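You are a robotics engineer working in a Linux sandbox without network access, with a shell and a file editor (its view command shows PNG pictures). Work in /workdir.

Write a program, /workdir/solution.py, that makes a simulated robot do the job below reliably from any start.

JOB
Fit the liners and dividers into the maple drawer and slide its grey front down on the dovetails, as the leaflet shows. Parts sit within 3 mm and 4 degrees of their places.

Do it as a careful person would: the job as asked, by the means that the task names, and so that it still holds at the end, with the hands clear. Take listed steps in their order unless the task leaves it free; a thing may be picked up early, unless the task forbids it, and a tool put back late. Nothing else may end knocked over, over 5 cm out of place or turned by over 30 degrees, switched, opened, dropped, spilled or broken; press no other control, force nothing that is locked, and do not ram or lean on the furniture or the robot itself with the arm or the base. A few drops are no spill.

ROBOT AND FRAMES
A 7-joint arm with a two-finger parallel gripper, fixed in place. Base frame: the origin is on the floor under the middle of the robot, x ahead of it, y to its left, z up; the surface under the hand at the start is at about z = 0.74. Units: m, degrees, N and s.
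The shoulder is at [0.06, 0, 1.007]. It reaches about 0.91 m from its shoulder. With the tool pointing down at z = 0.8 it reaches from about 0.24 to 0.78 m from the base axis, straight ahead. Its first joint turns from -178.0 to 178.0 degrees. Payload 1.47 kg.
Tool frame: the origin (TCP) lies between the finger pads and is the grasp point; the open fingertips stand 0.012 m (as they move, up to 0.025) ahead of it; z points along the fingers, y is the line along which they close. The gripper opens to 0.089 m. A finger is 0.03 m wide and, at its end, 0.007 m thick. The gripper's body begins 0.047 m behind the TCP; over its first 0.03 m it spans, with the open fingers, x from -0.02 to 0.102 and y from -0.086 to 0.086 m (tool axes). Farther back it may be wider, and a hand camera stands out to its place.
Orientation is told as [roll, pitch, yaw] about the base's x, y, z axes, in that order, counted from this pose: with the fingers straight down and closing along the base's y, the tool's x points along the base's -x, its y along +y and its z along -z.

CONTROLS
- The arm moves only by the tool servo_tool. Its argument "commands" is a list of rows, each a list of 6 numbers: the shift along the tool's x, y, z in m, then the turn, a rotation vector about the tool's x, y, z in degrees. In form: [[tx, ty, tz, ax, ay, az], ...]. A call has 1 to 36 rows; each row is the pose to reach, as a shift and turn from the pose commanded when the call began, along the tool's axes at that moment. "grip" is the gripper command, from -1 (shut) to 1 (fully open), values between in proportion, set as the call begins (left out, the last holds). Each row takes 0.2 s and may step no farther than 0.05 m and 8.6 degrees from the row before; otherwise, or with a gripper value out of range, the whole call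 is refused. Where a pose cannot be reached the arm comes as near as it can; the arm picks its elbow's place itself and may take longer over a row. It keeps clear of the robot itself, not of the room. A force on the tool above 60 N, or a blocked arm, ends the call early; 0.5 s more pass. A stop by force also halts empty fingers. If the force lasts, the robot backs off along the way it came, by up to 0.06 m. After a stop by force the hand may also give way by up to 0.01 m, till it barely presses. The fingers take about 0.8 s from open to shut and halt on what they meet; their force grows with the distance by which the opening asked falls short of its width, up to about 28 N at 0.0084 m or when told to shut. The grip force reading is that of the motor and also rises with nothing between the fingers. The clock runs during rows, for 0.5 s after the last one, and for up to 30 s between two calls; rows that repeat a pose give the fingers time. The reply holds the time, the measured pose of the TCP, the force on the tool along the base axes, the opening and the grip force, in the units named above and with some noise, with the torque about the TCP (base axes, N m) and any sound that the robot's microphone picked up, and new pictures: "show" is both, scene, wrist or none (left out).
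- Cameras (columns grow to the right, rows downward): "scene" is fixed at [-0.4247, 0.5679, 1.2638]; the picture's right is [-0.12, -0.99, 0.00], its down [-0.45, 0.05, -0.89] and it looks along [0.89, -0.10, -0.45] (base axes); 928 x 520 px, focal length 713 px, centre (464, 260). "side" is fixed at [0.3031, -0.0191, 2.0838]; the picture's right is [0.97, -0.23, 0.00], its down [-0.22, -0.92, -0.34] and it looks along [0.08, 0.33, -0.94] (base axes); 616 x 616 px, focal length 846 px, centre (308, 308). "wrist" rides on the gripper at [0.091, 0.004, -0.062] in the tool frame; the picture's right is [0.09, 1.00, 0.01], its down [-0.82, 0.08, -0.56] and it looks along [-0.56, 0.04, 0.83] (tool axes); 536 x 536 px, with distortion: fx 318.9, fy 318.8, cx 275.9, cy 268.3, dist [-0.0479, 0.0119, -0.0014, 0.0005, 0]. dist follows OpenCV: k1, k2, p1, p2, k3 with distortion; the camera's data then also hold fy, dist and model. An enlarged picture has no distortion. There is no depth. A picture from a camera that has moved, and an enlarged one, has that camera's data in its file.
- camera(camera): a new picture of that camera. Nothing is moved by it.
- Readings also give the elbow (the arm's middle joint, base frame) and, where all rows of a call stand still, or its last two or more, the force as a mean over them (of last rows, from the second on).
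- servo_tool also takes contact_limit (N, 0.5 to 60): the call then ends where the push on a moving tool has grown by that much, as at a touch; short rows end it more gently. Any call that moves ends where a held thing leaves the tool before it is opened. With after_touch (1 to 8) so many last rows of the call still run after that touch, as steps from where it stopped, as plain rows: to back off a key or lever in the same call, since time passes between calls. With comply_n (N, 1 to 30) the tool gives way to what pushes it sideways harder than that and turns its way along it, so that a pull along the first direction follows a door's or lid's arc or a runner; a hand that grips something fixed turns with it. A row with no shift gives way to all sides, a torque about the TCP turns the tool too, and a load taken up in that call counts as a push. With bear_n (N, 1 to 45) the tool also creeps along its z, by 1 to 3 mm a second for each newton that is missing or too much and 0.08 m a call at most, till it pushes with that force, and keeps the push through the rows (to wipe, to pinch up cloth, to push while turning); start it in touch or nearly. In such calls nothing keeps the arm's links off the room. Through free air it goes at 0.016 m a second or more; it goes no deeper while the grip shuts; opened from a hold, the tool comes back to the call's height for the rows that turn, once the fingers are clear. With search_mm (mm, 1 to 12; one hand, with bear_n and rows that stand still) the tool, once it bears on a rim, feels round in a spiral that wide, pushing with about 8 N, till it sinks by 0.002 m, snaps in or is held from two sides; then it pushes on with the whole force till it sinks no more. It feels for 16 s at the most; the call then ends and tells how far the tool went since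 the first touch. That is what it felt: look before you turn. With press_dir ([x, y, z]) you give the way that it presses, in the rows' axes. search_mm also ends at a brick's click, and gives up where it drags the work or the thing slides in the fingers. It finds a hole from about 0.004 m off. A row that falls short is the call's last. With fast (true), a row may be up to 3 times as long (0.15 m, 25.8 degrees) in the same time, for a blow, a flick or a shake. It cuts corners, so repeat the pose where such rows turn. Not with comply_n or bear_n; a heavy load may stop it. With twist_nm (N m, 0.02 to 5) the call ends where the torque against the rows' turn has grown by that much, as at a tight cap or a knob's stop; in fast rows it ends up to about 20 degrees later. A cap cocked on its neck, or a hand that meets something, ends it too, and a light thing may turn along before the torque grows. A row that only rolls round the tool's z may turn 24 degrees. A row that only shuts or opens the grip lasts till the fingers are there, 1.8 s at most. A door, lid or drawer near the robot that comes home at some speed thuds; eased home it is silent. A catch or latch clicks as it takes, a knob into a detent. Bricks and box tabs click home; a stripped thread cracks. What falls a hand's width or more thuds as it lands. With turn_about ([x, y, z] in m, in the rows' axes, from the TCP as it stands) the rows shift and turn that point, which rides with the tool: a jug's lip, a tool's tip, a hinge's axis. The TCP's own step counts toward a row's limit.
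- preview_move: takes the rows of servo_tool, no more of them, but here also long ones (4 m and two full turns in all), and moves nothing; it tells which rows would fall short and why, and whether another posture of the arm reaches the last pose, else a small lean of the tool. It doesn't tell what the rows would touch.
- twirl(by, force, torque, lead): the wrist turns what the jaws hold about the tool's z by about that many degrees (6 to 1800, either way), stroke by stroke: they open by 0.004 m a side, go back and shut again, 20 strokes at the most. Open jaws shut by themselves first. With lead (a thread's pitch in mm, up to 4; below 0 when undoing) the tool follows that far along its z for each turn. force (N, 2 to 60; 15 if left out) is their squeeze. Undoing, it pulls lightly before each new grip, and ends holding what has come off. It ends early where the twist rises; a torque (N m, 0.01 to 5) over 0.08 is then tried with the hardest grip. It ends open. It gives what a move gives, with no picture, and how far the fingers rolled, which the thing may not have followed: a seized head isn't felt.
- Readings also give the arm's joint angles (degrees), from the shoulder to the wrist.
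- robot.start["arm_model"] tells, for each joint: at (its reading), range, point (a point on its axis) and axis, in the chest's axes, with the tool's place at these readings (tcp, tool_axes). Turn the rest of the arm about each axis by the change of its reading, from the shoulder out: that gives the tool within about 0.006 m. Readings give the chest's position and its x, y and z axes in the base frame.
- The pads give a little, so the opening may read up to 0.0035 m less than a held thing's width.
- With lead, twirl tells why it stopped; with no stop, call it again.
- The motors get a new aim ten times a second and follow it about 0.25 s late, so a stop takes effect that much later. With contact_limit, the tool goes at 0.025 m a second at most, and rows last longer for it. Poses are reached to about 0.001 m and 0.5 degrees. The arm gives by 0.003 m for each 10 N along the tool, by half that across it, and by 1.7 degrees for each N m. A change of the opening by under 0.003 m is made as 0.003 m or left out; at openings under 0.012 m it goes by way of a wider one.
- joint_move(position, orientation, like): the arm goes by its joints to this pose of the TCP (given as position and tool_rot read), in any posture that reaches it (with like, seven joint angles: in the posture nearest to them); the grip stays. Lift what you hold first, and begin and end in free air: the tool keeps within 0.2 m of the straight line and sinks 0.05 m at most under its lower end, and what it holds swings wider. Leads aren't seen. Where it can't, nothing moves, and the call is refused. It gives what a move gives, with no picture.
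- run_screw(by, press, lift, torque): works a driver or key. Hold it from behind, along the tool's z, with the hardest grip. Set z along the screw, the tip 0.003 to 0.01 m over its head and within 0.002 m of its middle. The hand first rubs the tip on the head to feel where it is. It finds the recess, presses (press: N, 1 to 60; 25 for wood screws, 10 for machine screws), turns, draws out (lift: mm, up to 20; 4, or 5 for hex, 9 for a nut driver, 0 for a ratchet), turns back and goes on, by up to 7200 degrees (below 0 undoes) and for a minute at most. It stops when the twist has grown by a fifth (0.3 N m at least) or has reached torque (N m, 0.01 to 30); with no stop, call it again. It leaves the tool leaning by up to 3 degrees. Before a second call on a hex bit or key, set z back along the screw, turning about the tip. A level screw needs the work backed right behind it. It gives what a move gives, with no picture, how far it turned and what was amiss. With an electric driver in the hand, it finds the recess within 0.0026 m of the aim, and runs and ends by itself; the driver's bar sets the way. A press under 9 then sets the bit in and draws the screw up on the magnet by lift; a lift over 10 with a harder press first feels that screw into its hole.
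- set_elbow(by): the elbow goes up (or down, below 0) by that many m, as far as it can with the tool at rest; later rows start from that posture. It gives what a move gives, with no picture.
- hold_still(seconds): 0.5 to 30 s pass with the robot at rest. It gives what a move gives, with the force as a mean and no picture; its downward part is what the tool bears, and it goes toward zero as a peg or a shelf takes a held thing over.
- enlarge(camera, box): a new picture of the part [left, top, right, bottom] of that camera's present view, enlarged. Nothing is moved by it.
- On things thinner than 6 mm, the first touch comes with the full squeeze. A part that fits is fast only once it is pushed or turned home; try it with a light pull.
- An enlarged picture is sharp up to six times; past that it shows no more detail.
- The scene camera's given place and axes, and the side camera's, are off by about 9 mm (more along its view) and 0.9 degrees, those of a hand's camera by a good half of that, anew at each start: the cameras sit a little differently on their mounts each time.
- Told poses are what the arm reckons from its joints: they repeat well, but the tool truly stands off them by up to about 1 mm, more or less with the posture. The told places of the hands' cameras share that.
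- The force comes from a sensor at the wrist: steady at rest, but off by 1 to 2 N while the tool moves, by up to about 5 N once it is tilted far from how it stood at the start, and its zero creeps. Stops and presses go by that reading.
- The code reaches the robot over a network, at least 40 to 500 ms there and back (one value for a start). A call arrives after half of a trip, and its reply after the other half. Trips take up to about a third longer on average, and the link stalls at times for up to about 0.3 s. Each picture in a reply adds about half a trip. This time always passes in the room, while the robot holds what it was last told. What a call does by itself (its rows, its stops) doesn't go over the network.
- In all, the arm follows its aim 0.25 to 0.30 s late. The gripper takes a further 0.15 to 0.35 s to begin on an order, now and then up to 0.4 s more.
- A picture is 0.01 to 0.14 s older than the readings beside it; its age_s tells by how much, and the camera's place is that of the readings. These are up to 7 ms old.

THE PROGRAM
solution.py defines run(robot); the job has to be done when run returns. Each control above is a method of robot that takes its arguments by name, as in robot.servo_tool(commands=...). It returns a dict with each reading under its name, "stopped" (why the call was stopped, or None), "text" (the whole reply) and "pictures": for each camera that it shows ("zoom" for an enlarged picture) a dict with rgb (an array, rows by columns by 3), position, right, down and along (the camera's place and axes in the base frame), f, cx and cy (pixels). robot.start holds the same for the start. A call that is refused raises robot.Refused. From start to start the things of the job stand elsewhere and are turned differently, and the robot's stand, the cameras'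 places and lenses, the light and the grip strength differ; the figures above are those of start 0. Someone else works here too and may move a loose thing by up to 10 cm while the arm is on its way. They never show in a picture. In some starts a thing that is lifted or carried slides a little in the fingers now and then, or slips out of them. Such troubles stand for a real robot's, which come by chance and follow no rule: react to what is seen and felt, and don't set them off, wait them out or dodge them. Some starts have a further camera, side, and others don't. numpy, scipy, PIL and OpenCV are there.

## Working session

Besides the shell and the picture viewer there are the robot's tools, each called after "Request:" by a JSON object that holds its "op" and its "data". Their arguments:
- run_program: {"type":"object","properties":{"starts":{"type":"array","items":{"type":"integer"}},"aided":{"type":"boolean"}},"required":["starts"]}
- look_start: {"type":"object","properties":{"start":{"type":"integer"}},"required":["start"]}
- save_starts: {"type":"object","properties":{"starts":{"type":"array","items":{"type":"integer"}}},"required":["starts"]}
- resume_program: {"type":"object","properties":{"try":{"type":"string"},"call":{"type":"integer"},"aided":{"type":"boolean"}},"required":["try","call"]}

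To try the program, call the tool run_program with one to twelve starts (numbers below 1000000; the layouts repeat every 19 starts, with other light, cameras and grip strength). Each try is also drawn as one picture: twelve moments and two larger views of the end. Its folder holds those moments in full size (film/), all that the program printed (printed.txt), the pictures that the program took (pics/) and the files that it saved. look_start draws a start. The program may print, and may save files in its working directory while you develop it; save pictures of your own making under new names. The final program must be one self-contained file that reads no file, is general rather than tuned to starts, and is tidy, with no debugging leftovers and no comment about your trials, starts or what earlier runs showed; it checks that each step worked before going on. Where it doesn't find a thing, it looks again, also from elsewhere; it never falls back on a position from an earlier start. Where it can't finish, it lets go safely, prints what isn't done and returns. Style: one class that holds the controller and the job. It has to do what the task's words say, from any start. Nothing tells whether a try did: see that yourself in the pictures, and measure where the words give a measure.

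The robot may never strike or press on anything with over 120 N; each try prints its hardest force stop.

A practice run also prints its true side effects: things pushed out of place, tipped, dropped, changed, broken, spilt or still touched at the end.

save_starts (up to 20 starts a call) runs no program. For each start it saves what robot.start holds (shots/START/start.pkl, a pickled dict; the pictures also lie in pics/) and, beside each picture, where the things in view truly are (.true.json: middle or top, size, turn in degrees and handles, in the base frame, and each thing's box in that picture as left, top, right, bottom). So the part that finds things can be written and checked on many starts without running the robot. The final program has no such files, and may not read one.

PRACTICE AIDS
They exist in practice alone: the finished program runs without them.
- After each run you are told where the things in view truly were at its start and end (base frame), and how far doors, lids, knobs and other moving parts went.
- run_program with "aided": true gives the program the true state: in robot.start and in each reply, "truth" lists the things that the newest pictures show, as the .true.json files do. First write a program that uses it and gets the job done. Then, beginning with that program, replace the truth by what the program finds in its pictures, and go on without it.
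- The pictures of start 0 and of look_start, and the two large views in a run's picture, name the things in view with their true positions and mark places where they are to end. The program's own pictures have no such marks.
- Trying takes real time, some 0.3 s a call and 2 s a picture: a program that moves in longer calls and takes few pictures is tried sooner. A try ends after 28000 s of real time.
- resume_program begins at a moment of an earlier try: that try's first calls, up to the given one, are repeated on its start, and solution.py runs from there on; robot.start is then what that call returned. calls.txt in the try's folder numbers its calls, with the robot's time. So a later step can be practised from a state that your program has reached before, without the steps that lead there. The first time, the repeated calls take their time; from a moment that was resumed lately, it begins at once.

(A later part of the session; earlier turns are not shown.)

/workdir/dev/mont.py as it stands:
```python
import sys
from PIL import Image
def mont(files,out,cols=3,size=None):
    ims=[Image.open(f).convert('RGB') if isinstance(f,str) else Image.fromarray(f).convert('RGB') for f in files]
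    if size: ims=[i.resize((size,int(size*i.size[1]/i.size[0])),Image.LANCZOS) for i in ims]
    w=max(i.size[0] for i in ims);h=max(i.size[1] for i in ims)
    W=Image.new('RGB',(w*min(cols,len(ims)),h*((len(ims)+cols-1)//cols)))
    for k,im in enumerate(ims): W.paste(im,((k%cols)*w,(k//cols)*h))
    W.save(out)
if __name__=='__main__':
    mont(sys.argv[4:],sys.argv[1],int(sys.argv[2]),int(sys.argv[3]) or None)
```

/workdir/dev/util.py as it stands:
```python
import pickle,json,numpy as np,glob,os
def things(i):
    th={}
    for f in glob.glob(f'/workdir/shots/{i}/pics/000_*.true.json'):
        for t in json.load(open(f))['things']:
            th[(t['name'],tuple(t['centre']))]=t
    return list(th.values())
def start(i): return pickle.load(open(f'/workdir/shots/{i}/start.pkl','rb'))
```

```bash
cd /workdir && python3 -c "
import sys; sys.path.insert(0,'dev')
from util import *
import cv2
from mont import mont
ims=[]
for i in range(39):
    T=things(i)
    if i<19: print(i,set(t['tilt'] for t in T if 'lead' not in t['name']), sorted(set((t['name'][:5],tuple(t['size'])) for t in T if 'liner' in t['name'] or 'divider' in t['name'])))
    lf=[t for t in T if 'leaflet' in t['name']] or [t for t in things((i+19)%38) if 'leaflet' in t['name']]
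    if not lf: continue
    lf=lf[0]; p=start(i)['pictures']['scene']
    a=np.radians(lf['yaw']); u=np.array([np.cos(a),np.sin(a),0]); b=np.array([-np.sin(a),np.cos(a),0]); v=b*np.cos(1.0)+np.array([0,0,np.sin(1.0)])
    c=np.array(lf['centre'])+u*0.1-v*0.11
    g=np.linspace(-0.07,0.07,160); X=c+g[None,:,None]*u-g[:,None,None]*v-p['position']
    z=X@p['along']; im=cv2.remap(p['rgb'],(X@p['right']/z*p['f']+p['cx']).astype('f'),(X@p['down']/z*p['f']+p['cy']).astype('f'),cv2.INTER_CUBIC)
    cv2.putText(im,str(i),(2,14),0,0.5,(255,0,0));ims.append(im)
mont(ims,'pics/m.png',7)
"
```

```text
0 {0} [('cross', (0.228, 0.01, 0.049)), ('end l', (0.222, 0.01, 0.049)), ('long ', (0.206, 0.01, 0.049)), ('short', (0.053, 0.01, 0.049)), ('side ', (0.221, 0.01, 0.049))]
1 {0} [('cross', (0.213, 0.009, 0.046)), ('end l', (0.208, 0.009, 0.046)), ('long ', (0.193, 0.009, 0.046)), ('short', (0.05, 0.009, 0.046)), ('side ', (0.207, 0.009, 0.046))]
2 {0} [('cross', (0.217, 0.009, 0.047)), ('end l', (0.212, 0.009, 0.047)), ('long ', (0.196, 0.009, 0.047)), ('short', (0.051, 0.009, 0.047)), ('side ', (0.21, 0.009, 0.047))]
3 {0} [('cross', (0.221, 0.01, 0.048)), ('end l', (0.216, 0.01, 0.048)), ('long ', (0.2, 0.01, 0.048)), ('short', (0.052, 0.01, 0.048)), ('side ', (0.214, 0.01, 0.048))]
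4 {0} [('cross', (0.221, 0.01, 0.048)), ('end l', (0.215, 0.01, 0.048)), ('long ', (0.2, 0.01, 0.048)), ('short', (0.052, 0.01, 0.048)), ('side ', (0.214, 0.01, 0.048))]
5 {0} [('cross', (0.214, 0.009, 0.046)), ('end l', (0.209, 0.009, 0.046)), ('long ', (0.194, 0.009, 0.046)), ('short', (0.05, 0.009, 0.046)), ('side ', (0.207, 0.009, 0.046))]
6 {0} [('cross', (0.223, 0.01, 0.048)), ('end l', (0.218, 0.01, 0.048)), ('long ', (0.202, 0.01, 0.048)), ('short', (0.052, 0.01, 0.048)), ('side ', (0.216, 0.01, 0.048))]
7 {0} [('cross', (0.22, 0.01, 0.048)), ('end l', (0.214, 0.01, 0.048)), ('long ', (0.199, 0.01, 0.048)), ('short', (0.052, 0.01, 0.048)), ('side ', (0.213, 0.01, 0.048))]
8 {0} [('cross', (0.218, 0.009, 0.047)), ('end l', (0.213, 0.009, 0.047)), ('long ', (0.197, 0.009, 0.047)), ('short', (0.051, 0.009, 0.047)), ('side ', (0.211, 0.009, 0.047))]
9 {0} [('cross', (0.228, 0.01, 0.049)), ('end l', (0.222, 0.01, 0.049)), ('long ', (0.206, 0.01, 0.049)), ('short', (0.053, 0.01, 0.049)), ('side ', (0.22, 0.01, 0.049))]
10 {0} [('cross', (0.223, 0.01, 0.048)), ('end l', (0.217, 0.01, 0.048)), ('long ', (0.201, 0.01, 0.048)), ('short', (0.052, 0.01, 0.048)), ('side ', (0.216, 0.01, 0.048))]
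11 {0} [('cross', (0.213, 0.009, 0.046)), ('end l', (0.208, 0.009, 0.046)), ('long ', (0.193, 0.009, 0.046)), ('short', (0.05, 0.009, 0.046)), ('side ', (0.206, 0.009, 0.046))]
12 {0} [('cross', (0.229, 0.01, 0.05)), ('end l', (0.224, 0.01, 0.05)), ('long ', (0.208, 0.01, 0.05)), ('short', (0.054, 0.01, 0.05)), ('side ', (0.222, 0.01, 0.05))]
13 {0} [('cross', (0.223, 0.01, 0.048)), ('end l', (0.217, 0.01, 0.048)), ('long ', (0.202, 0.01, 0.048)), ('short', (0.052, 0.01, 0.048)), ('side ', (0.216, 0.01, 0.048))]
14 {0} [('cross', (0.215, 0.009, 0.047)), ('end l', (0.21, 0.009, 0.047)), ('long ', (0.195, 0.009, 0.047)), ('short', (0.05, 0.009, 0.047)), ('side ', (0.208, 0.009, 0.047))]
15 {0} [('cross', (0.227, 0.01, 0.049)), ('end l', (0.221, 0.01, 0.049)), ('long ', (0.205, 0.01, 0.049)), ('short', (0.053, 0.01, 0.049)), ('side ', (0.219, 0.01, 0.049))]
16 {0} [('cross', (0.229, 0.01, 0.05)), ('end l', (0.223, 0.01, 0.05)), ('long ', (0.207, 0.01, 0.05)), ('short', (0.054, 0.01, 0.05)), ('side ', (0.221, 0.01, 0.05))]
17 {0} [('cross', (0.218, 0.009, 0.047)), ('end l', (0.213, 0.009, 0.047)), ('long ', (0.198, 0.009, 0.047)), ('short', (0.051, 0.009, 0.047)), ('side ', (0.211, 0.009, 0.047))]
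18 {0} [('cross', (0.222, 0.01, 0.048)), ('end l', (0.216, 0.01, 0.048)), ('long ', (0.201, 0.01, 0.048)), ('short', (0.052, 0.01, 0.048)), ('side ', (0.215, 0.01, 0.048))]
```

View /workdir/pics/m.png

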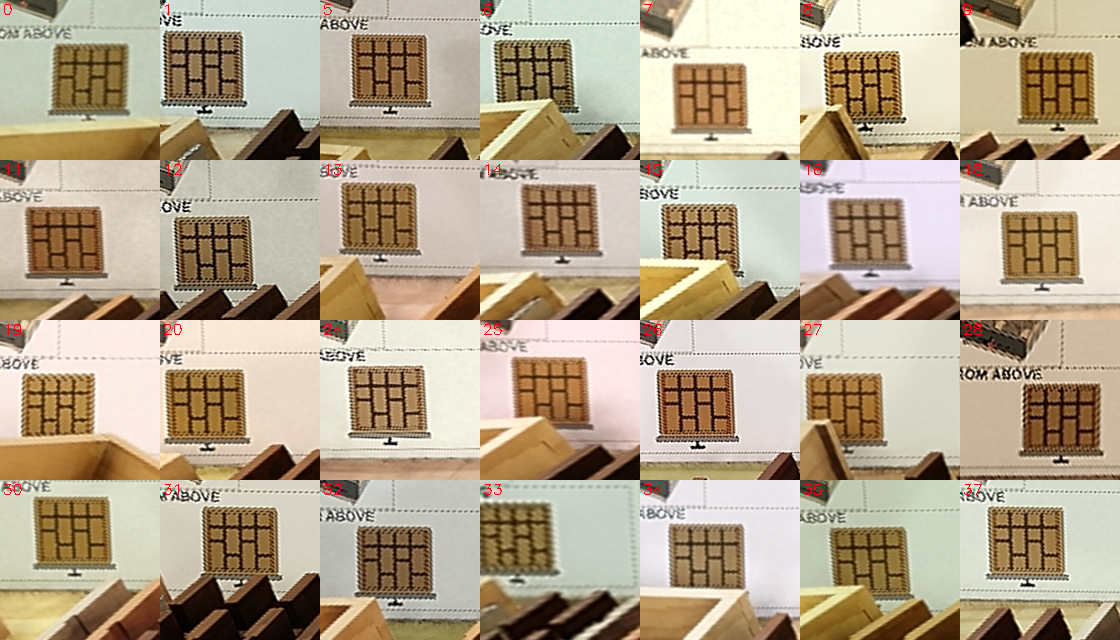

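```bash
cd /workdir && cat > dev/base.py <<'EOF'
import numpy as np, pickle
from scipy.spatial.transform import Rotation as Rot
from scipy.optimize import least_squares
from PIL import Image
import cv2
R0=np.diag([-1.,1,-1])
def rz(a): return Rot.from_euler('z',a,degrees=True).as_matrix()
def toolR(yaw,tilt=0.,roll=0.):
    return rz(yaw)@R0@Rot.from_euler('x',roll,degrees=True).as_matrix()@Rot.from_euler('y',tilt,degrees=True).as_matrix()
class Arm:
    def __init__(s,st):
        m=st['arm_model']; s.at=np.array(m['at']); s.rng=np.array(m['range'])
        o=np.array(st['chest position'])
        s.pt=np.array(m['point'])+o; s.ax=np.array(m['axis']); s.ax/=np.linalg.norm(s.ax,axis=1)[:,None]
        s.tcp=np.array(m['tcp'])+o; s.R=np.array(m['tool_axes']).T
    def fk(s,q):
        Rs=Rot.from_rotvec(s.ax*np.radians(q-s.at)[:,None]).as_matrix()
        p,R=s.tcp,s.R
        for k in range(6,-1,-1):
            p=Rs[k]@(p-s.pt[k])+s.pt[k]; R=Rs[k]@R
        return p,R
    def ik(s,p,R):
        w=p-R[:,2]*0.25
        az=np.degrees(np.arctan2(w[1],w[0]-0.06)); yaw=np.degrees(np.arctan2(-R[0,1],R[1,1]))
        q0=np.array([az,10,0,90,0,70,np.clip((az-yaw)%360-180,-170,170)])
        def f(q):
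            a,b=s.fk(q)
            return np.r_[(a-p)*1000,Rot.from_matrix(b@R.T).as_rotvec()*500,q[2]*0.01]
        r=least_squares(f,q0,bounds=(s.rng[:,0]+2,s.rng[:,1]-2))
        return r.x,np.abs(r.fun[:6]).max()
class B:
    def __init__(s,robot):
        s.r=robot; s.last=robot.start; s.arm=Arm(robot.start); s.log=[]
        s.p=np.array(robot.start['position']); s.R=Rot.from_euler('xyz',robot.start['tool_rot'],degrees=True).as_matrix()@R0
        w=robot.start['pictures']['wrist']
        s.cp=s.R.T@(w['position']-s.p); s.cR=s.R.T@np.array([w['right'],w['down'],w['along']]).T; s.w=w
        s.ctilt=np.degrees(np.arctan2(-s.cR[0,2],s.cR[2,2]))
    def go(s,p,R,grip=None,v=0,step=0.04,**k):
        p=np.array(p,float)
        d=s.R.T@(p-s.p); rv=Rot.from_matrix(s.R.T@R).as_rotvec(degrees=True)
        n=int(max(1,np.ceil(np.linalg.norm(d)/step),np.ceil(np.linalg.norm(rv)/8)))
        rows=[list(np.r_[d,rv]*(i+1)/n) for i in range(n)]+[list(np.r_[d,rv])]
        if grip is not None:k['grip']=grip
        s.last=s.r.servo_tool(commands=rows,**k)
        s.p=p;s.R=R
        if v or s.last['stopped'] or 'out of reach' in s.last['text']: print(s.last['text'])
        return s.last
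    def jm(s,p,R):
        q,e=s.arm.ik(np.array(p),R)
        s.last=s.r.joint_move(position=list(p),orientation=list(Rot.from_matrix(R@R0).as_euler('xyz',degrees=True)),like=list(q))
        s.p=np.array(p);s.R=R
        print('jm',q.round(),round(e,2),s.last['joint angles'],(np.array(s.last['position'])-p).round(4),s.last['time'],s.last['stopped'])
    def campose(s,c,R): return np.array(c)-R@s.cp,R
    def zoom(s,X,mag,tag=''):
        c=s.cR.T@(s.R.T@(np.array(X)-s.p)-s.cp); w=s.w
        uv,_=cv2.projectPoints(c[None],np.zeros(3),np.zeros(3),np.array([[w['f'],0,w['cx']],[0,w['fy'],w['cy']],[0,0,1]]),w['dist'])
        h=268/mag; u,v=np.clip(uv.ravel(),h,536-h)
        r=s.r.enlarge(camera='wrist',box=[int(u-h),int(v-h),int(u-h)+int(2*h),int(v-h)+int(2*h)])
        r['tag']=tag; s.log.append(r); return r
    def zoomfix(s,cam,X,half,tag=''):
        w=s.r.start['pictures'][cam]; d=np.array(X)-w['position']; z=d@w['along']
        u=d@w['right']/z*w['f']+w['cx'];v=d@w['down']/z*w['f']+w['cy'];h=half/z*w['f']
        H,W=w['rgb'].shape[:2]
        r=s.r.enlarge(camera=cam,box=[max(0,int(u-h)),max(0,int(v-h)),min(W,int(u+h)),min(H,int(v+h))]); r['tag']=tag; s.log.append(r); return r
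    def save(s): pickle.dump(dict(start=s.r.start,log=s.log),open('log.pkl','wb'))
EOF
cat dev/base.py > solution.py; cat >> solution.py <<'EOF'
def run(robot):
    b=B(robot)
    T=robot.start['truth']
    g=lambda n:[t for t in T if n in t['name']]
    sh=g('shell')[0]; c=np.array(sh['centre']); c[2]=sh['foot_top_z'][1]; S=rz(sh['yaw'])
    up=np.array([0,0,1.])
    yaw=188
    def top(X,h,mags,tag,yaw=yaw):
        b.jm(*b.campose(X+up*h,toolR(yaw,b.ctilt))); robot.hold_still(seconds=0.5)
        for m in mags: b.zoom(X,m,tag)
    top(c,0.3,[1.5],'shell')
    top(c+S@[0.119,-0.112,0],0.16,[6],'dove')
    top(c+S@[-0.119,0.112,0],0.16,[6],'backcorner')
    for n in ('side liner','end liner','long','cross'):
        t=g(n)[0]; X=np.array(t['centre']); X[2]=t['foot_top_z'][1]; d=rz(t['yaw'])[:,0]
        top(X,0.2,[1.5,6],n)
        top(X+d*0.05,0.2,[6],n)
        top(X-d*0.05,0.2,[6],n)
    t=g('front')[0]; X=np.array(t['centre']); d=rz(t['yaw'])
    top(X+up*0.05,0.22,[1.1],'front')
    b.jm([0.42,0.0,0.9],toolR(100))
    b.zoomfix('scene',b.p+up*0.04,0.1)
    b.go(b.p,b.R,grip=-0.6,v=1);b.go(b.p,b.R,v=1)
    b.zoomfix('scene',b.p+up*0.04,0.1)
    robot.camera(camera='wrist')
    b.go(b.p,b.R,grip=-1,v=1);b.go(b.p,b.R,v=1)
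    b.zoomfix('scene',b.p+up*0.04,0.1)
    robot.camera(camera='wrist')
    b.zoomfix('scene',X+d[:,0]*0.12,0.06)
    b.zoomfix('scene',c+S@[0.119,-0.112,-0.03],0.05)
    b.save()
EOF
```

```text
(no output)
```

Request:
{"op": "run_program", "data": {"starts": [5], "aided": true}}

```text
start 5: the program crashed; ended at 6 s after 4 calls; force stops 0; side effects: none; picture: runs/004_start5/film.png
truly, at the start (base frame, m): open drawer shell middle [0.416, 0.03, 0.773], turned -84.0 degrees; grey drawer front middle [0.413, 0.393, 0.797], turned -172.0 degrees; side liner middle [0.436, 0.225, 0.772], turned 8.0 degrees; end liner middle [0.426, 0.299, 0.772], turned 8.0 degrees; side liner middle [0.431, 0.262, 0.772], turned 8.0 degrees; end liner middle [0.421, 0.336, 0.772], turned 8.0 degrees; long divider middle [0.485, -0.143, 0.772], turned 8.0 degrees; long divider middle [0.49, -0.18, 0.772], turned 8.0 degrees; long divider middle [0.495, -0.217, 0.772], turned 8.0 degrees; cross divider middle [0.5, -0.254, 0.772], turned 8.0 degrees; short divider middle [0.389, -0.316, 0.772], turned 8.0 degrees; short divider middle [0.468, -0.305, 0.772], turned 8.0 degrees; short divider middle [0.546, -0.295, 0.772], turned 8.0 degrees; short divider middle [0.618, -0.285, 0.772], turned 7.0 degrees; drawer leaflet middle [0.704, 0.107, 0.875], turned -79.0 degrees
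truly, at the end (base frame, m): open drawer shell middle [0.416, 0.03, 0.773], turned -84.0 degrees; grey drawer front middle [0.413, 0.393, 0.797], turned -172.0 degrees; side liner middle [0.436, 0.225, 0.772], turned 8.0 degrees; end liner middle [0.426, 0.299, 0.772], turned 8.0 degrees; side liner middle [0.431, 0.262, 0.772], turned 8.0 degrees; end liner middle [0.421, 0.336, 0.772], turned 8.0 degrees; long divider middle [0.485, -0.143, 0.772], turned 8.0 degrees; long divider middle [0.49, -0.18, 0.772], turned 8.0 degrees; long divider middle [0.495, -0.217, 0.772], turned 8.0 degrees; cross divider middle [0.5, -0.254, 0.772], turned 8.0 degrees; short divider middle [0.389, -0.316, 0.772], turned 8.0 degrees; short divider middle [0.468, -0.305, 0.772], turned 8.0 degrees; short divider middle [0.546, -0.295, 0.772], turned 8.0 degrees; short divider middle [0.618, -0.285, 0.772], turned 7.0 degrees; drawer leaflet middle [0.704, 0.107, 0.875], turned -79.0 degrees
jm [  2. -61.   0. 166.   4.  46.  -8.] 0.0 [2.3, -60.6, -0.2, 165.9, 3.7, 45.5, -7.6] [0.0004 0.0001 0.0005] 4.1 None
Traceback (most recent call last):
  File "solution.py", line 77, in run
    top(c+S@[0.119,-0.112,0],0.16,[6],'dove')
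    ~~~^^^^^^^^^^^^^^^^^^^^^^^^^^^^^^^^^^^^^^
  File "solution.py", line 74, in top
    b.jm(*b.campose(X+up*h,toolR(yaw,b.ctilt))); robot.hold_still(seconds=0.5)
    ~~~~^^^^^^^^^^^^^^^^^^^^^^^^^^^^^^^^^^^^^^^
  File "solution.py", line 50, in jm
    s.last=s.r.joint_move(position=list(p),orientation=list(Rot.from_matrix(R@R0).as_euler('xyz',degrees=True)),like=list(q))
           ~~~~~~~~~~~~~~^^^^^^^^^^^^^^^^^^^^^^^^^^^^^^^^^^^^^^^^^^^^^^^^^^^^^^^^^^^^^^^^^^^^^^^^^^^^^^^^^^^^^^^^^^^^^^^^^^^^
Refused: it found no way there; nothing moved
```

```bash
cd /workdir && python3 - <<'EOF'
s=open('solution.py').read()
s=s.replace("""        b.jm(*b.campose(X+up*h,toolR(yaw,b.ctilt))); robot""","""        best=None
        for y in (188,98,278):
            p,R=b.campose(X+up*h,toolR(y,b.ctilt)); q,e=b.arm.ik(p,R)
            cost=e*100+max(0,q[3]-135)+max(0,40-q[3])+abs(q[6])*0.05
            if best is None or cost<best[0]: best=cost,p,R
        b.jm(*best[1:]); robot""")
open('solution.py','w').write(s)
EOF
```

```text
(no output)
```

Request:
{"op": "run_program", "data": {"starts": [5], "aided": true}}

```text
start 5: the program ran to its end; ended at 108 s after 64 calls; force stops 0; side effects: none; picture: runs/005_start5/film.png
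truly, at the start (base frame, m): open drawer shell middle [0.416, 0.03, 0.773], turned -84.0 degrees; grey drawer front middle [0.413, 0.393, 0.797], turned -172.0 degrees; side liner middle [0.436, 0.225, 0.772], turned 8.0 degrees; end liner middle [0.426, 0.299, 0.772], turned 8.0 degrees; side liner middle [0.431, 0.262, 0.772], turned 8.0 degrees; end liner middle [0.421, 0.336, 0.772], turned 8.0 degrees; long divider middle [0.485, -0.143, 0.772], turned 8.0 degrees; long divider middle [0.49, -0.18, 0.772], turned 8.0 degrees; long divider middle [0.495, -0.217, 0.772], turned 8.0 degrees; cross divider middle [0.5, -0.254, 0.772], turned 8.0 degrees; short divider middle [0.389, -0.316, 0.772], turned 8.0 degrees; short divider middle [0.468, -0.305, 0.772], turned 8.0 degrees; short divider middle [0.546, -0.295, 0.772], turned 8.0 degrees; short divider middle [0.618, -0.285, 0.772], turned 7.0 degrees; drawer leaflet middle [0.704, 0.107, 0.875], turned -79.0 degrees
truly, at the end (base frame, m): open drawer shell middle [0.416, 0.03, 0.773], turned -84.0 degrees; grey drawer front middle [0.413, 0.393, 0.797], turned -172.0 degrees; side liner middle [0.436, 0.225, 0.772], turned 8.0 degrees; end liner middle [0.426, 0.299, 0.772], turned 8.0 degrees; side liner middle [0.431, 0.262, 0.772], turned 8.0 degrees; end liner middle [0.421, 0.336, 0.772], turned 8.0 degrees; long divider middle [0.485, -0.143, 0.772], turned 8.0 degrees; long divider middle [0.49, -0.18, 0.772], turned 8.0 degrees; long divider middle [0.495, -0.217, 0.772], turned 8.0 degrees; cross divider middle [0.5, -0.254, 0.772], turned 8.0 degrees; short divider middle [0.389, -0.316, 0.772], turned 8.0 degrees; short divider middle [0.468, -0.305, 0.772], turned 8.0 degrees; short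 divider middle [0.546, -0.295, 0.772], turned 8.0 degrees; short divider middle [0.618, -0.285, 0.772], turned 7.0 degrees; drawer leaflet middle [0.704, 0.107, 0.875], turned -79.0 degrees
0 [-36.9, 14.0, -0.7, 111.7, 20.6, 77.1, -144.6] [ 0.0004 -0.0003 -0.    ] 74.5 None
jm [-17.   1.  -0. 134. -43.  41.  97.] 0.0 [-14.2, 0.6, -2.9, 133.8, -42.8, 40.6, 96.7] [ 0.0005 -0.      0.0003] 81.5 None
jm [-34.   3.   0. 133.  44.  28. -79.] 0.0 [-27.3, 2.8, -6.9, 133.3, 43.8, 28.5, -78.3] [ 0.     -0.0001  0.0001] 87.3 None
jm [ -46.   30.    0.   88.   17.   87. -148.] 0.0 [-46.7, 30.1, 1.2, 87.9, 16.4, 86.6, -148.3] [ 0.0002 -0.0002 -0.0004] 90.9 None
jm [ 59.  -7.  -0. 132. -35.  41.  75.] 0.0 [51.2, -7.4, 7.3, 132.0, -33.7, 41.2, 73.6] [-0.0004  0.0001  0.0004] 97.4 None
jm [  0. -16.  -0. 145.  -0.  51.  80.] 0.0 [-0.9, -16.0, 0.8, 145.0, 0.3, 51.2, 79.9] [-0.0004 -0.0004  0.0003] 100.8 None
time: 102.8
position: [0.4199, -0.0, 0.9004]
tool_rot: [0.2, 0.0, 99.9]
contact_force: [-0.1, 0.1, 0.1]
mean force: [-0.11, 0.14, 0.11]
ft_torque: [0.01, -0.01, 0.01]
opening: 0.0176
grasp_force: 0.1
joint angles: [-0.8, -16.0, 0.8, 145.0, 0.2, 51.2, 79.9]
elbow: [0.0299, 0.0009, 1.303]
joints allow a turn about the tool's z of: [100.0, -300.0]
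chest position: [0.0, -0.0001, 1.007]
chest axes: [[1.0, 0.0, 0.0], [0.0, 1.0, 0.0], [0.0, 0.0, 1.0]]
time: 103.8
position: [0.4199, -0.0, 0.9004]
tool_rot: [0.2, 0.0, 99.9]
contact_force: [-0.2, 0.1, 0.1]
mean force: [-0.12, 0.14, 0.1]
ft_torque: [0.0, -0.02, 0.0]
opening: 0.0176
grasp_force: 0.2
joint angles: [-0.8, -15.9, 0.8, 145.0, 0.2, 51.2, 79.9]
elbow: [0.0299, 0.0009, 1.303]
joints allow a turn about the tool's z of: [100.0, -300.0]
chest position: [0.0, -0.0001, 1.007]
chest axes: [[1.0, 0.0, 0.0], [0.0, 1.0, 0.0], [0.0, 0.0, 1.0]]
time: 105.8
position: [0.4199, -0.0, 0.9004]
tool_rot: [0.2, 0.0, 99.9]
contact_force: [-0.2, 0.2, 0.1]
mean force: [-0.12, 0.14, 0.09]
ft_torque: [0.0, -0.02, 0.0]
opening: 0.0
grasp_force: 22.5
joint angles: [-0.8, -15.9, 0.8, 145.0, 0.2, 51.2, 79.9]
elbow: [0.0299, 0.0009, 1.303]
joints allow a turn about the tool's z of: [100.0, -300.0]
chest position: [0.0, -0.0001, 1.007]
chest axes: [[1.0, 0.0, 0.0], [0.0, 1.0, 0.0], [0.0, 0.0, 1.0]]
time: 106.9
position: [0.4199, -0.0, 0.9004]
tool_rot: [0.2, 0.0, 99.9]
contact_force: [-0.2, 0.1, 0.1]
mean force: [-0.13, 0.14, 0.1]
ft_torque: [0.01, -0.03, 0.0]
opening: 0.0
grasp_force: 22.6
joint angles: [-0.8, -15.9, 0.8, 145.0, 0.2, 51.2, 79.9]
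elbow: [0.0299, 0.0009, 1.303]
joints allow a turn about the tool's z of: [100.0, -300.0]
chest position: [0.0, -0.0001, 1.007]
chest axes: [[1.0, 0.0, 0.0], [0.0, 1.0, 0.0], [0.0, 0.0, 1.0]]
```

```bash
cd /workdir; ls runs/005_start5 runs/005_start5/pics/*.png | tr '\n' ' ' | sed 's#runs/005_start5/pics/##g'; python3 -c "
import sys; sys.path.insert(0,'dev')
import pickle,glob
from mont import mont
L=pickle.load(open(glob.glob('runs/005_start5/**/log.pkl',recursive=True)[0],'rb'))['log']
print([(i,l['tag']) for i,l in enumerate(L)]); print(L[0].keys()); print(L[0]['text'])
mont([L[i]['pictures']['zoom']['rgb'] for i in (0,1,2,3,4,11,12,13,16)],'pics/m.png',3)
"
```

```text
000_scene.png 000_side.png 000_wrist.png 003_zoom.png 007_zoom.png 010_zoom.png 015_zoom.png 016_zoom.png 020_zoom.png 024_zoom.png 028_zoom.png 029_zoom.png 032_zoom.png 036_zoom.png 040_zoom.png 041_zoom.png 045_zoom.png 049_zoom.png 053_zoom.png 054_zoom.png 058_zoom.png 061_zoom.png 065_zoom.png 067_zoom.png 071_zoom.png 072_wrist.png 075_zoom.png 076_wrist.png 077_zoom.png 078_zoom.png  runs/005_start5: calls.txt film film.png log.pkl pics printed.txt solution.py [(0, 'shell'), (1, 'dove'), (2, 'backcorner'), (3, 'side liner'), (4, 'side liner'), (5, 'side liner'), (6, 'side liner'), (7, 'end liner'), (8, 'end liner'), (9, 'end liner'), (10, 'end liner'), (11, 'long'), (12, 'long'), (13, 'long'), (14, 'long'), (15, 'cross'), (16, 'cross'), (17, 'cross'), (18, 'cross'), (19, 'front'), (20, ''), (21, ''), (22, ''), (23, ''), (24, '')]
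dict_keys(['stopped', 'text', '1.51 times; it has an f, cx and cy of its own', 'truth', 'pictures', 'tag'])
1.51 times; it has an f, cx and cy of its own
```

View /workdir/pics/m.png

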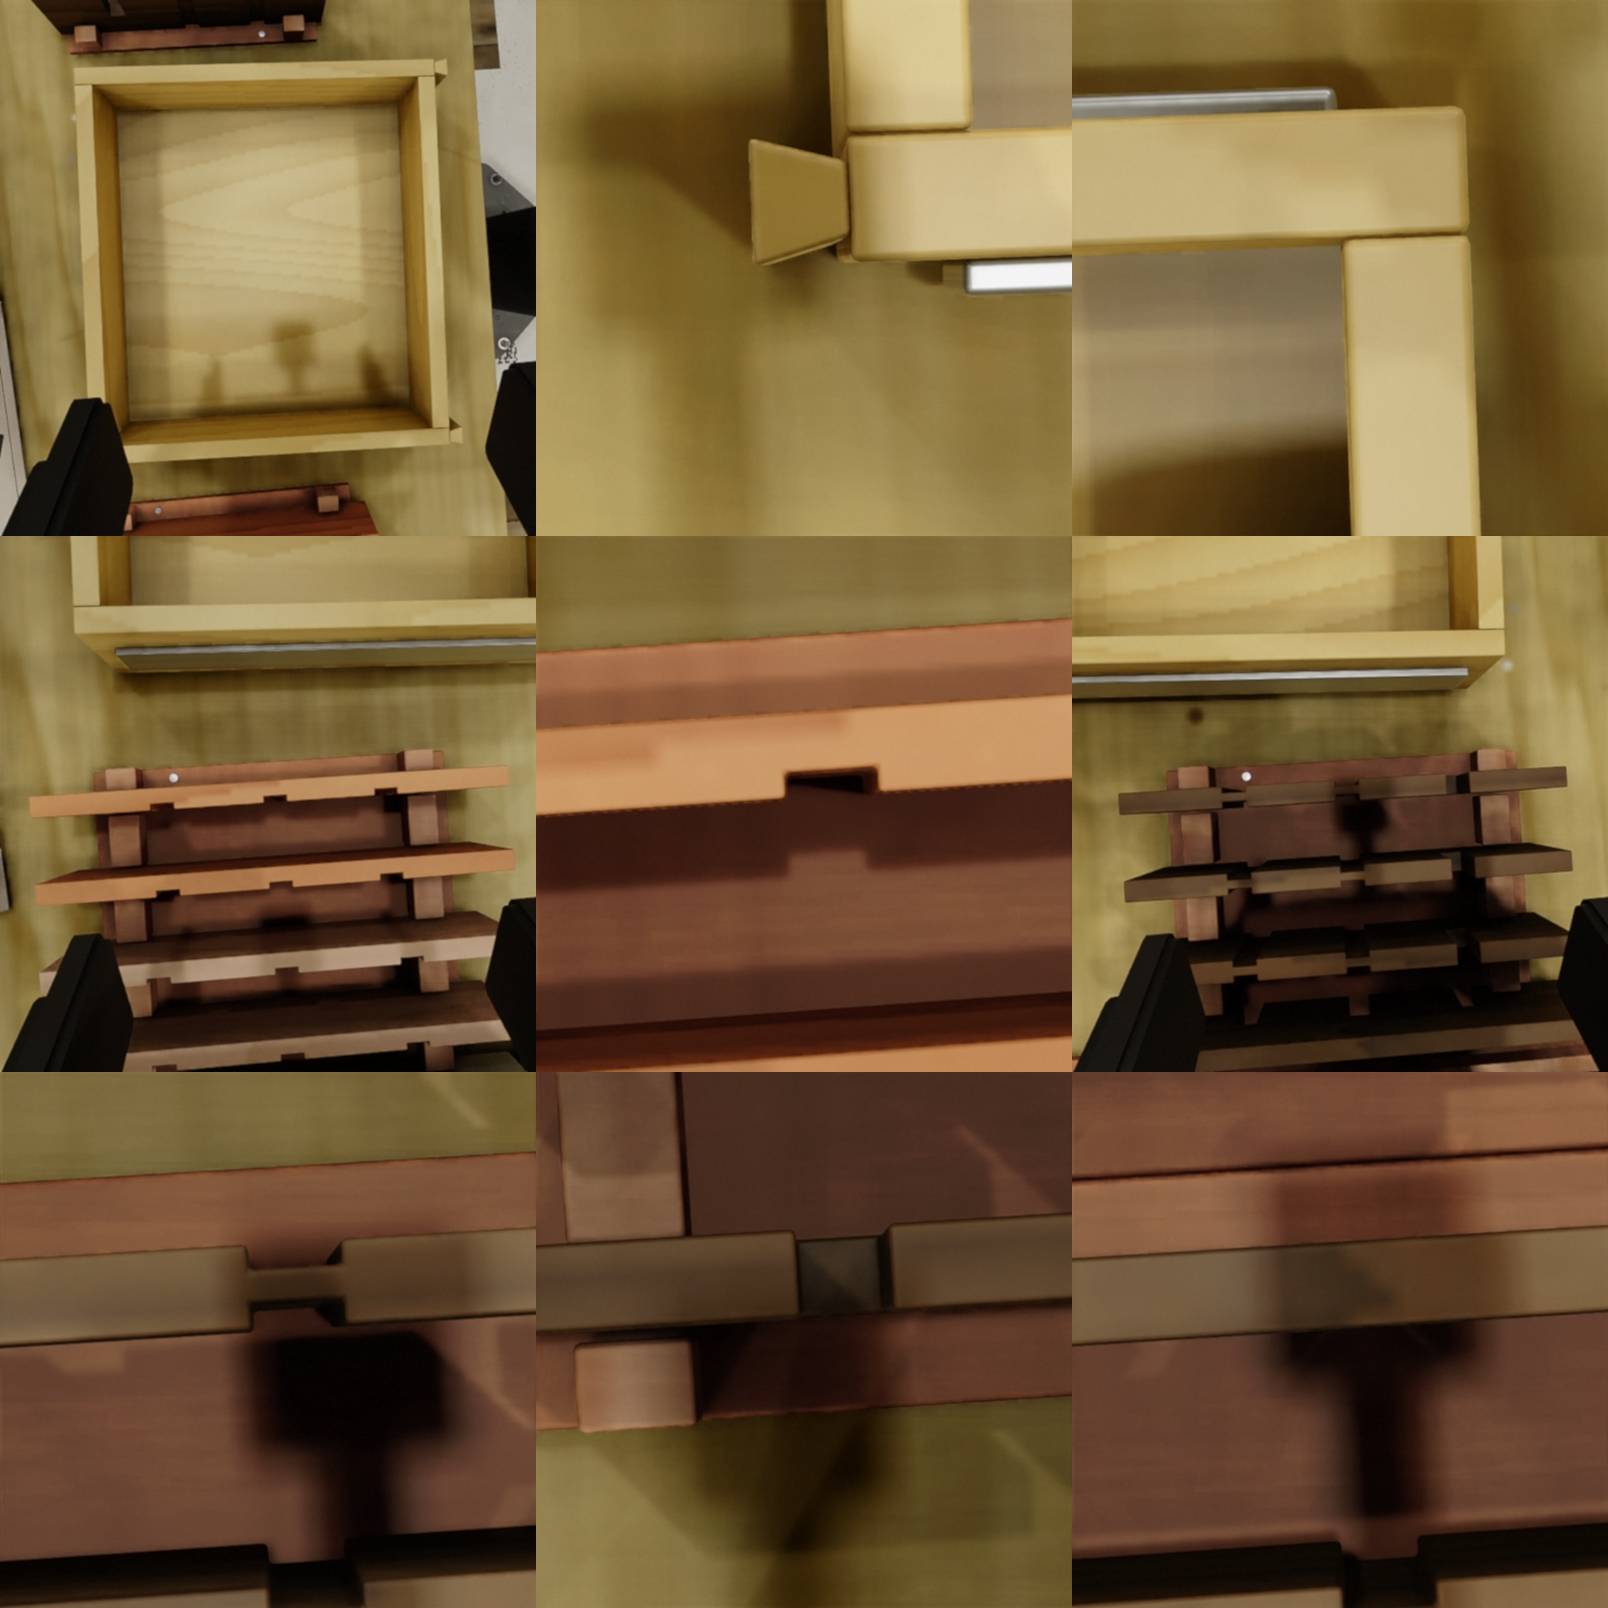

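```bash
cd /workdir && python3 dev/mont.py pics/m.png 3 450 runs/005_start5/pics/{065_zoom,067_zoom,071_zoom,075_zoom,072_wrist,076_wrist,077_zoom,078_zoom}.png; cat runs/005_start5/pics/{067,075,077}_zoom.json; file runs/005_start5/pics/{067,075,077}_zoom.png
```

```text
{"position": [0.0783, -0.6994, 1.2857], "right": [0.885, -0.4655, 0.0], "down": [-0.2519, -0.4789, -0.841], "along": [0.3915, 0.7443, -0.5411], "f": 2185.1, "cx": 525.2, "cy": 599.5, "age_s": 0.026}{"position": [0.0783, -0.6994, 1.2857], "right": [0.885, -0.4655, 0.0], "down": [-0.2519, -0.4789, -0.841], "along": [0.3915, 0.7443, -0.5411], "f": 2185.1, "cx": 525.2, "cy": 599.5, "age_s": 0.042}{"position": [0.0783, -0.6994, 1.2857], "right": [0.885, -0.4655, 0.0], "down": [-0.2519, -0.4789, -0.841], "along": [0.3915, 0.7443, -0.5411], "f": 5019.7, "cx": 1820.2, "cy": 955.7, "age_s": 0.038}bash: file: command not found
```

View /workdir/pics/m.png

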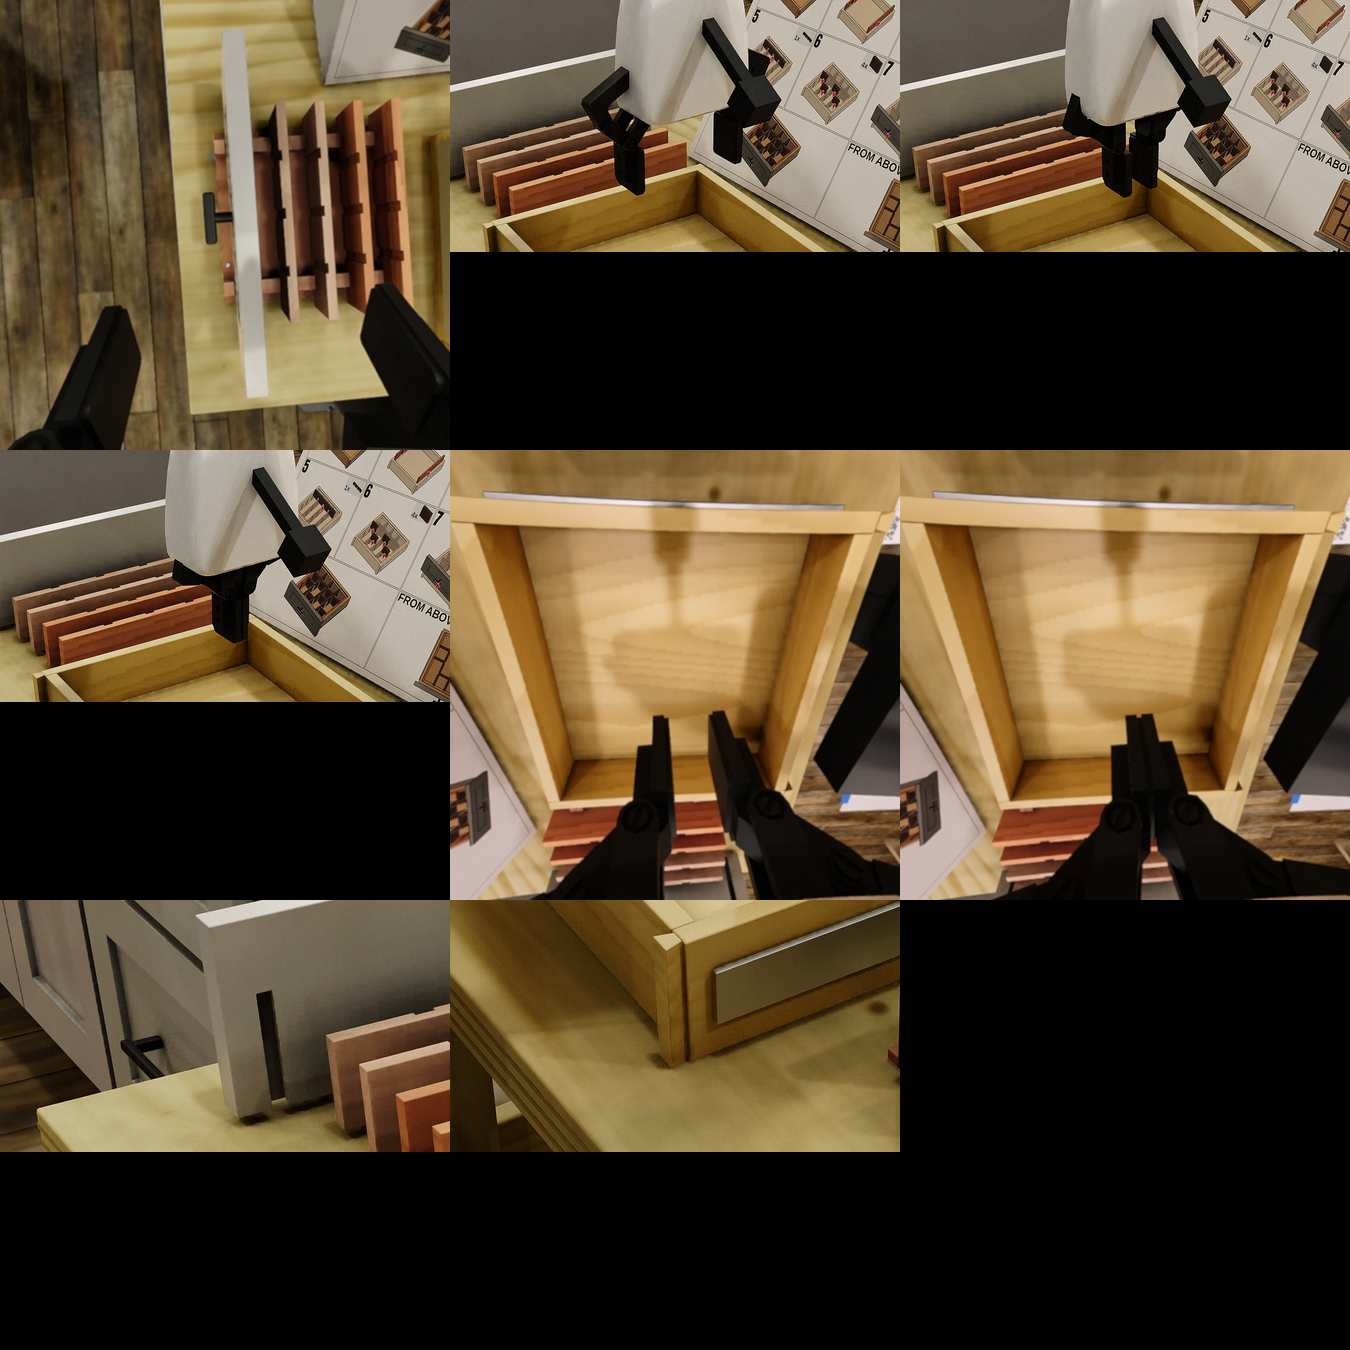

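```bash
cd /workdir && cat dev/base.py > solution.py; cat >> solution.py <<'EOF'
def run(robot):
    b=B(robot)
    T=robot.start['truth']
    g=lambda n:[t for t in T if n in t['name']]
    sh=g('shell')[0]; c=np.array(sh['centre']); c[2]=sh['foot_top_z'][1]; S=rz(sh['yaw'])
    up=np.array([0,0,1.])
    def shot(tag):
        r=b.go(b.p,b.R,show='wrist'); r['tag']=tag; r['cmd']=(b.p,b.R); b.log.append(r)
    az=np.degrees(np.arctan2(c[1],c[0]-0.06))
    b.jm(c+up*0.2,toolR(az+45)); b.go(b.p,b.R,grip=-0.78)
    for y in (45,135,225,315):
        b.go(b.p,toolR(az+y)); shot('cal')
    for y,dx,dy,h,t in ((270,0.05,0.08,0.25,0),(270,0.05,-0.08,0.25,0),(180,0.05,0.1,0.3,0),(180,0.05,-0.1,0.3,0),(180,0.03,0,0.12,0),(90,0.03,0,0.12,0),(90,-0.04,0,0.17,30),(270,-0.04,0,0.17,30)):
        R=toolR(az+y,t)
        if abs(Rot.from_matrix(b.R.T@R).magnitude())>2.5: b.go(b.p,toolR(az+180))
        b.go(c+up*h+toolR(az+y)@[dx,dy,0],R); shot('cal')
    sc=robot.start['pictures']['scene']['position']
    P=np.array([0.45,-0.1,1.05]); x=P-sc; x/=np.linalg.norm(x); y=np.cross(-up,x); y/=np.linalg.norm(y)
    b.jm(P,np.array([x,y,np.cross(x,y)]).T); robot.hold_still(seconds=0.5)
    b.zoomfix('scene',P-b.R[:,2]*0.025,0.06,'prof')
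    b.jm(P,b.R@rz(90)); robot.hold_still(seconds=0.5)
    b.zoomfix('scene',P-b.R[:,2]*0.025,0.06,'prof')
    t=g('end liner')[1]; X=np.array(t['centre']); X[2]=t['foot_top_z'][1]
    b.jm(X+up*0.1,toolR(188)); b.go(b.p,b.R,grip=-0.62)
    b.go(X+up*0.035,b.R)
    for d in (-5,0,3,6,9,12,15,18):
        r=b.go(X+up*(0.025-d/1000),b.R,contact_limit=6); r=robot.hold_still(seconds=0.5)
        z=b.zoomfix('scene',X+up*0.03,0.08,'near') if d in (9,18) else None
        print(d,r['position'],r['mean force'],z and [(t['centre'],t['tilt']) for t in z['truth'] if 'front' in t['name']])
        if b.last['stopped']: break
    b.go(X+up*0.1,b.R)
    b.save()
EOF
```

```text
(no output)
```

Request:
{"op": "run_program", "data": {"starts": [5], "aided": true}}

```text
start 5: the program ran to its end; ended at 76 s after 50 calls; force stops 0; side effects: none; picture: runs/006_start5/film.png
truly, at the start (base frame, m): open drawer shell middle [0.416, 0.03, 0.773], turned -84.0 degrees; grey drawer front middle [0.413, 0.393, 0.797], turned -172.0 degrees; side liner middle [0.436, 0.225, 0.772], turned 8.0 degrees; end liner middle [0.426, 0.299, 0.772], turned 8.0 degrees; side liner middle [0.431, 0.262, 0.772], turned 8.0 degrees; end liner middle [0.421, 0.336, 0.772], turned 8.0 degrees; long divider middle [0.485, -0.143, 0.772], turned 8.0 degrees; long divider middle [0.49, -0.18, 0.772], turned 8.0 degrees; long divider middle [0.495, -0.217, 0.772], turned 8.0 degrees; cross divider middle [0.5, -0.254, 0.772], turned 8.0 degrees; short divider middle [0.389, -0.316, 0.772], turned 8.0 degrees; short divider middle [0.468, -0.305, 0.772], turned 8.0 degrees; short divider middle [0.546, -0.295, 0.772], turned 8.0 degrees; short divider middle [0.618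, -0.285, 0.772], turned 7.0 degrees; drawer leaflet middle [0.704, 0.107, 0.875], turned -79.0 degrees
truly, at the end (base frame, m): open drawer shell middle [0.416, 0.03, 0.773], turned -84.0 degrees; grey drawer front middle [0.413, 0.393, 0.797], turned -172.0 degrees; side liner middle [0.436, 0.225, 0.772], turned 8.0 degrees; end liner middle [0.426, 0.299, 0.772], turned 8.0 degrees; side liner middle [0.431, 0.262, 0.772], turned 8.0 degrees; end liner middle [0.421, 0.336, 0.772], turned 8.0 degrees; long divider middle [0.485, -0.143, 0.772], turned 8.0 degrees; long divider middle [0.49, -0.18, 0.772], turned 8.0 degrees; long divider middle [0.495, -0.217, 0.772], turned 8.0 degrees; cross divider middle [0.5, -0.254, 0.772], turned 8.0 degrees; short divider middle [0.389, -0.316, 0.772], turned 8.0 degrees; short divider middle [0.468, -0.305, 0.772], turned 8.0 degrees; short divider middle [0.546, -0.295, 0.772], turned 8.0 degrees; short divider middle [0.618, -0.285, 0.772], turned 7.0 degrees; drawer leaflet middle [0.704, 0.107, 0.875], turned -79.0 degrees
jm [  5. -23.  -0. 134.  -0.  69. 135.] 0.0 [3.5, -23.1, 1.3, 133.8, 0.4, 69.2, 134.7] [0.0001 0.0003 0.0003] 1.6 None
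jm [ -5.  -9.  -0. 113. -16.  85. -60.] 0.0 [-4.6, -8.7, -0.1, 112.9, -16.5, 84.9, -60.1] [ 0.0003  0.0001 -0.0005] 52.2 None
jm [ -5.  -9.  -0. 113. -16.  85.  30.] 0.0 [-9.9, -9.0, 4.7, 113.1, -15.8, 84.6, 29.5] [-0.0001 -0.0003  0.0002] 56.1 None
jm [ 43.   9.  -0. 118.  -0.  53.  35.] 0.0 [42.3, 9.3, 0.7, 118.2, -0.2, 52.9, 35.1] [-0.0006 -0.0001 -0.0013] 59.1 None
-5 [0.421, 0.3355, 0.8248] [-0.24, -0.08, -0.28] None
0 [0.4211, 0.3359, 0.82] [-0.14, -0.36, -0.28] None
3 [0.4214, 0.3363, 0.8176] [-0.08, -0.51, 1.73] None
6 [0.4214, 0.3362, 0.8157] [-0.04, -0.7, 2.92] None
9 [0.4217, 0.3371, 0.8155] [-1.99, -1.83, 7.1] [([0.413, 0.394, 0.797], 2)]
time: 73.9
position: [0.4214, 0.3391, 0.8155]
tool_rot: [-1.1, 0.5, -171.7]
contact_force: [-0.1, -0.3, 0.3]
ft_torque: [0.06, 0.0, 0.01]
opening: 0.0168
grasp_force: 0.1
joint angles: [41.5, 16.7, 1.5, 123.1, 0.2, 39.1, 34.5]
elbow: [0.16, 0.09, 1.2722]
joints allow a turn about the tool's z of: [150.0, -250.0]
chest position: [0.0, -0.0001, 1.007]
chest axes: [[1.0, 0.0, 0.0], [0.0, 1.0, 0.0], [0.0, 0.0, 1.0]]
stopped in row 2: the force on the tool changed by as much as was asked; the commanded pose now lies on the row's line, as far along as the tool got
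12 [0.4217, 0.339, 0.8158] [-0.18, -0.29, 0.42] None
```

```bash
cd /workdir && python3 -c "
import sys; sys.path.insert(0,'dev')
import pickle,glob,numpy as np,cv2
from mont import mont
L=pickle.load(open('runs/006_start5/log.pkl','rb'))['log']
ims=[]
for l in L:
    if l['tag'] in('prof','near'):
        z=l['pictures']['zoom'];im=(255*(z['rgb']/255.)**0.5).astype('uint8')
        if l['tag']=='prof':
            k=z['f']/((np.array([0.45,-0.1,1.05])-z['position'])@z['along'])/1000; print(k)
            for i in range(0,200,10):
                cv2.line(im,(int(i*k),510),(int(i*k),520),(255,0,0)); cv2.line(im,(0,int(i*k)),(10,int(i*k)),(255,0,0))
        ims.append(im[:,130:800])
mont(ims[:3],'pics/m.png',3)
"
```

```text
4.570689709735618
4.570689709735618
```

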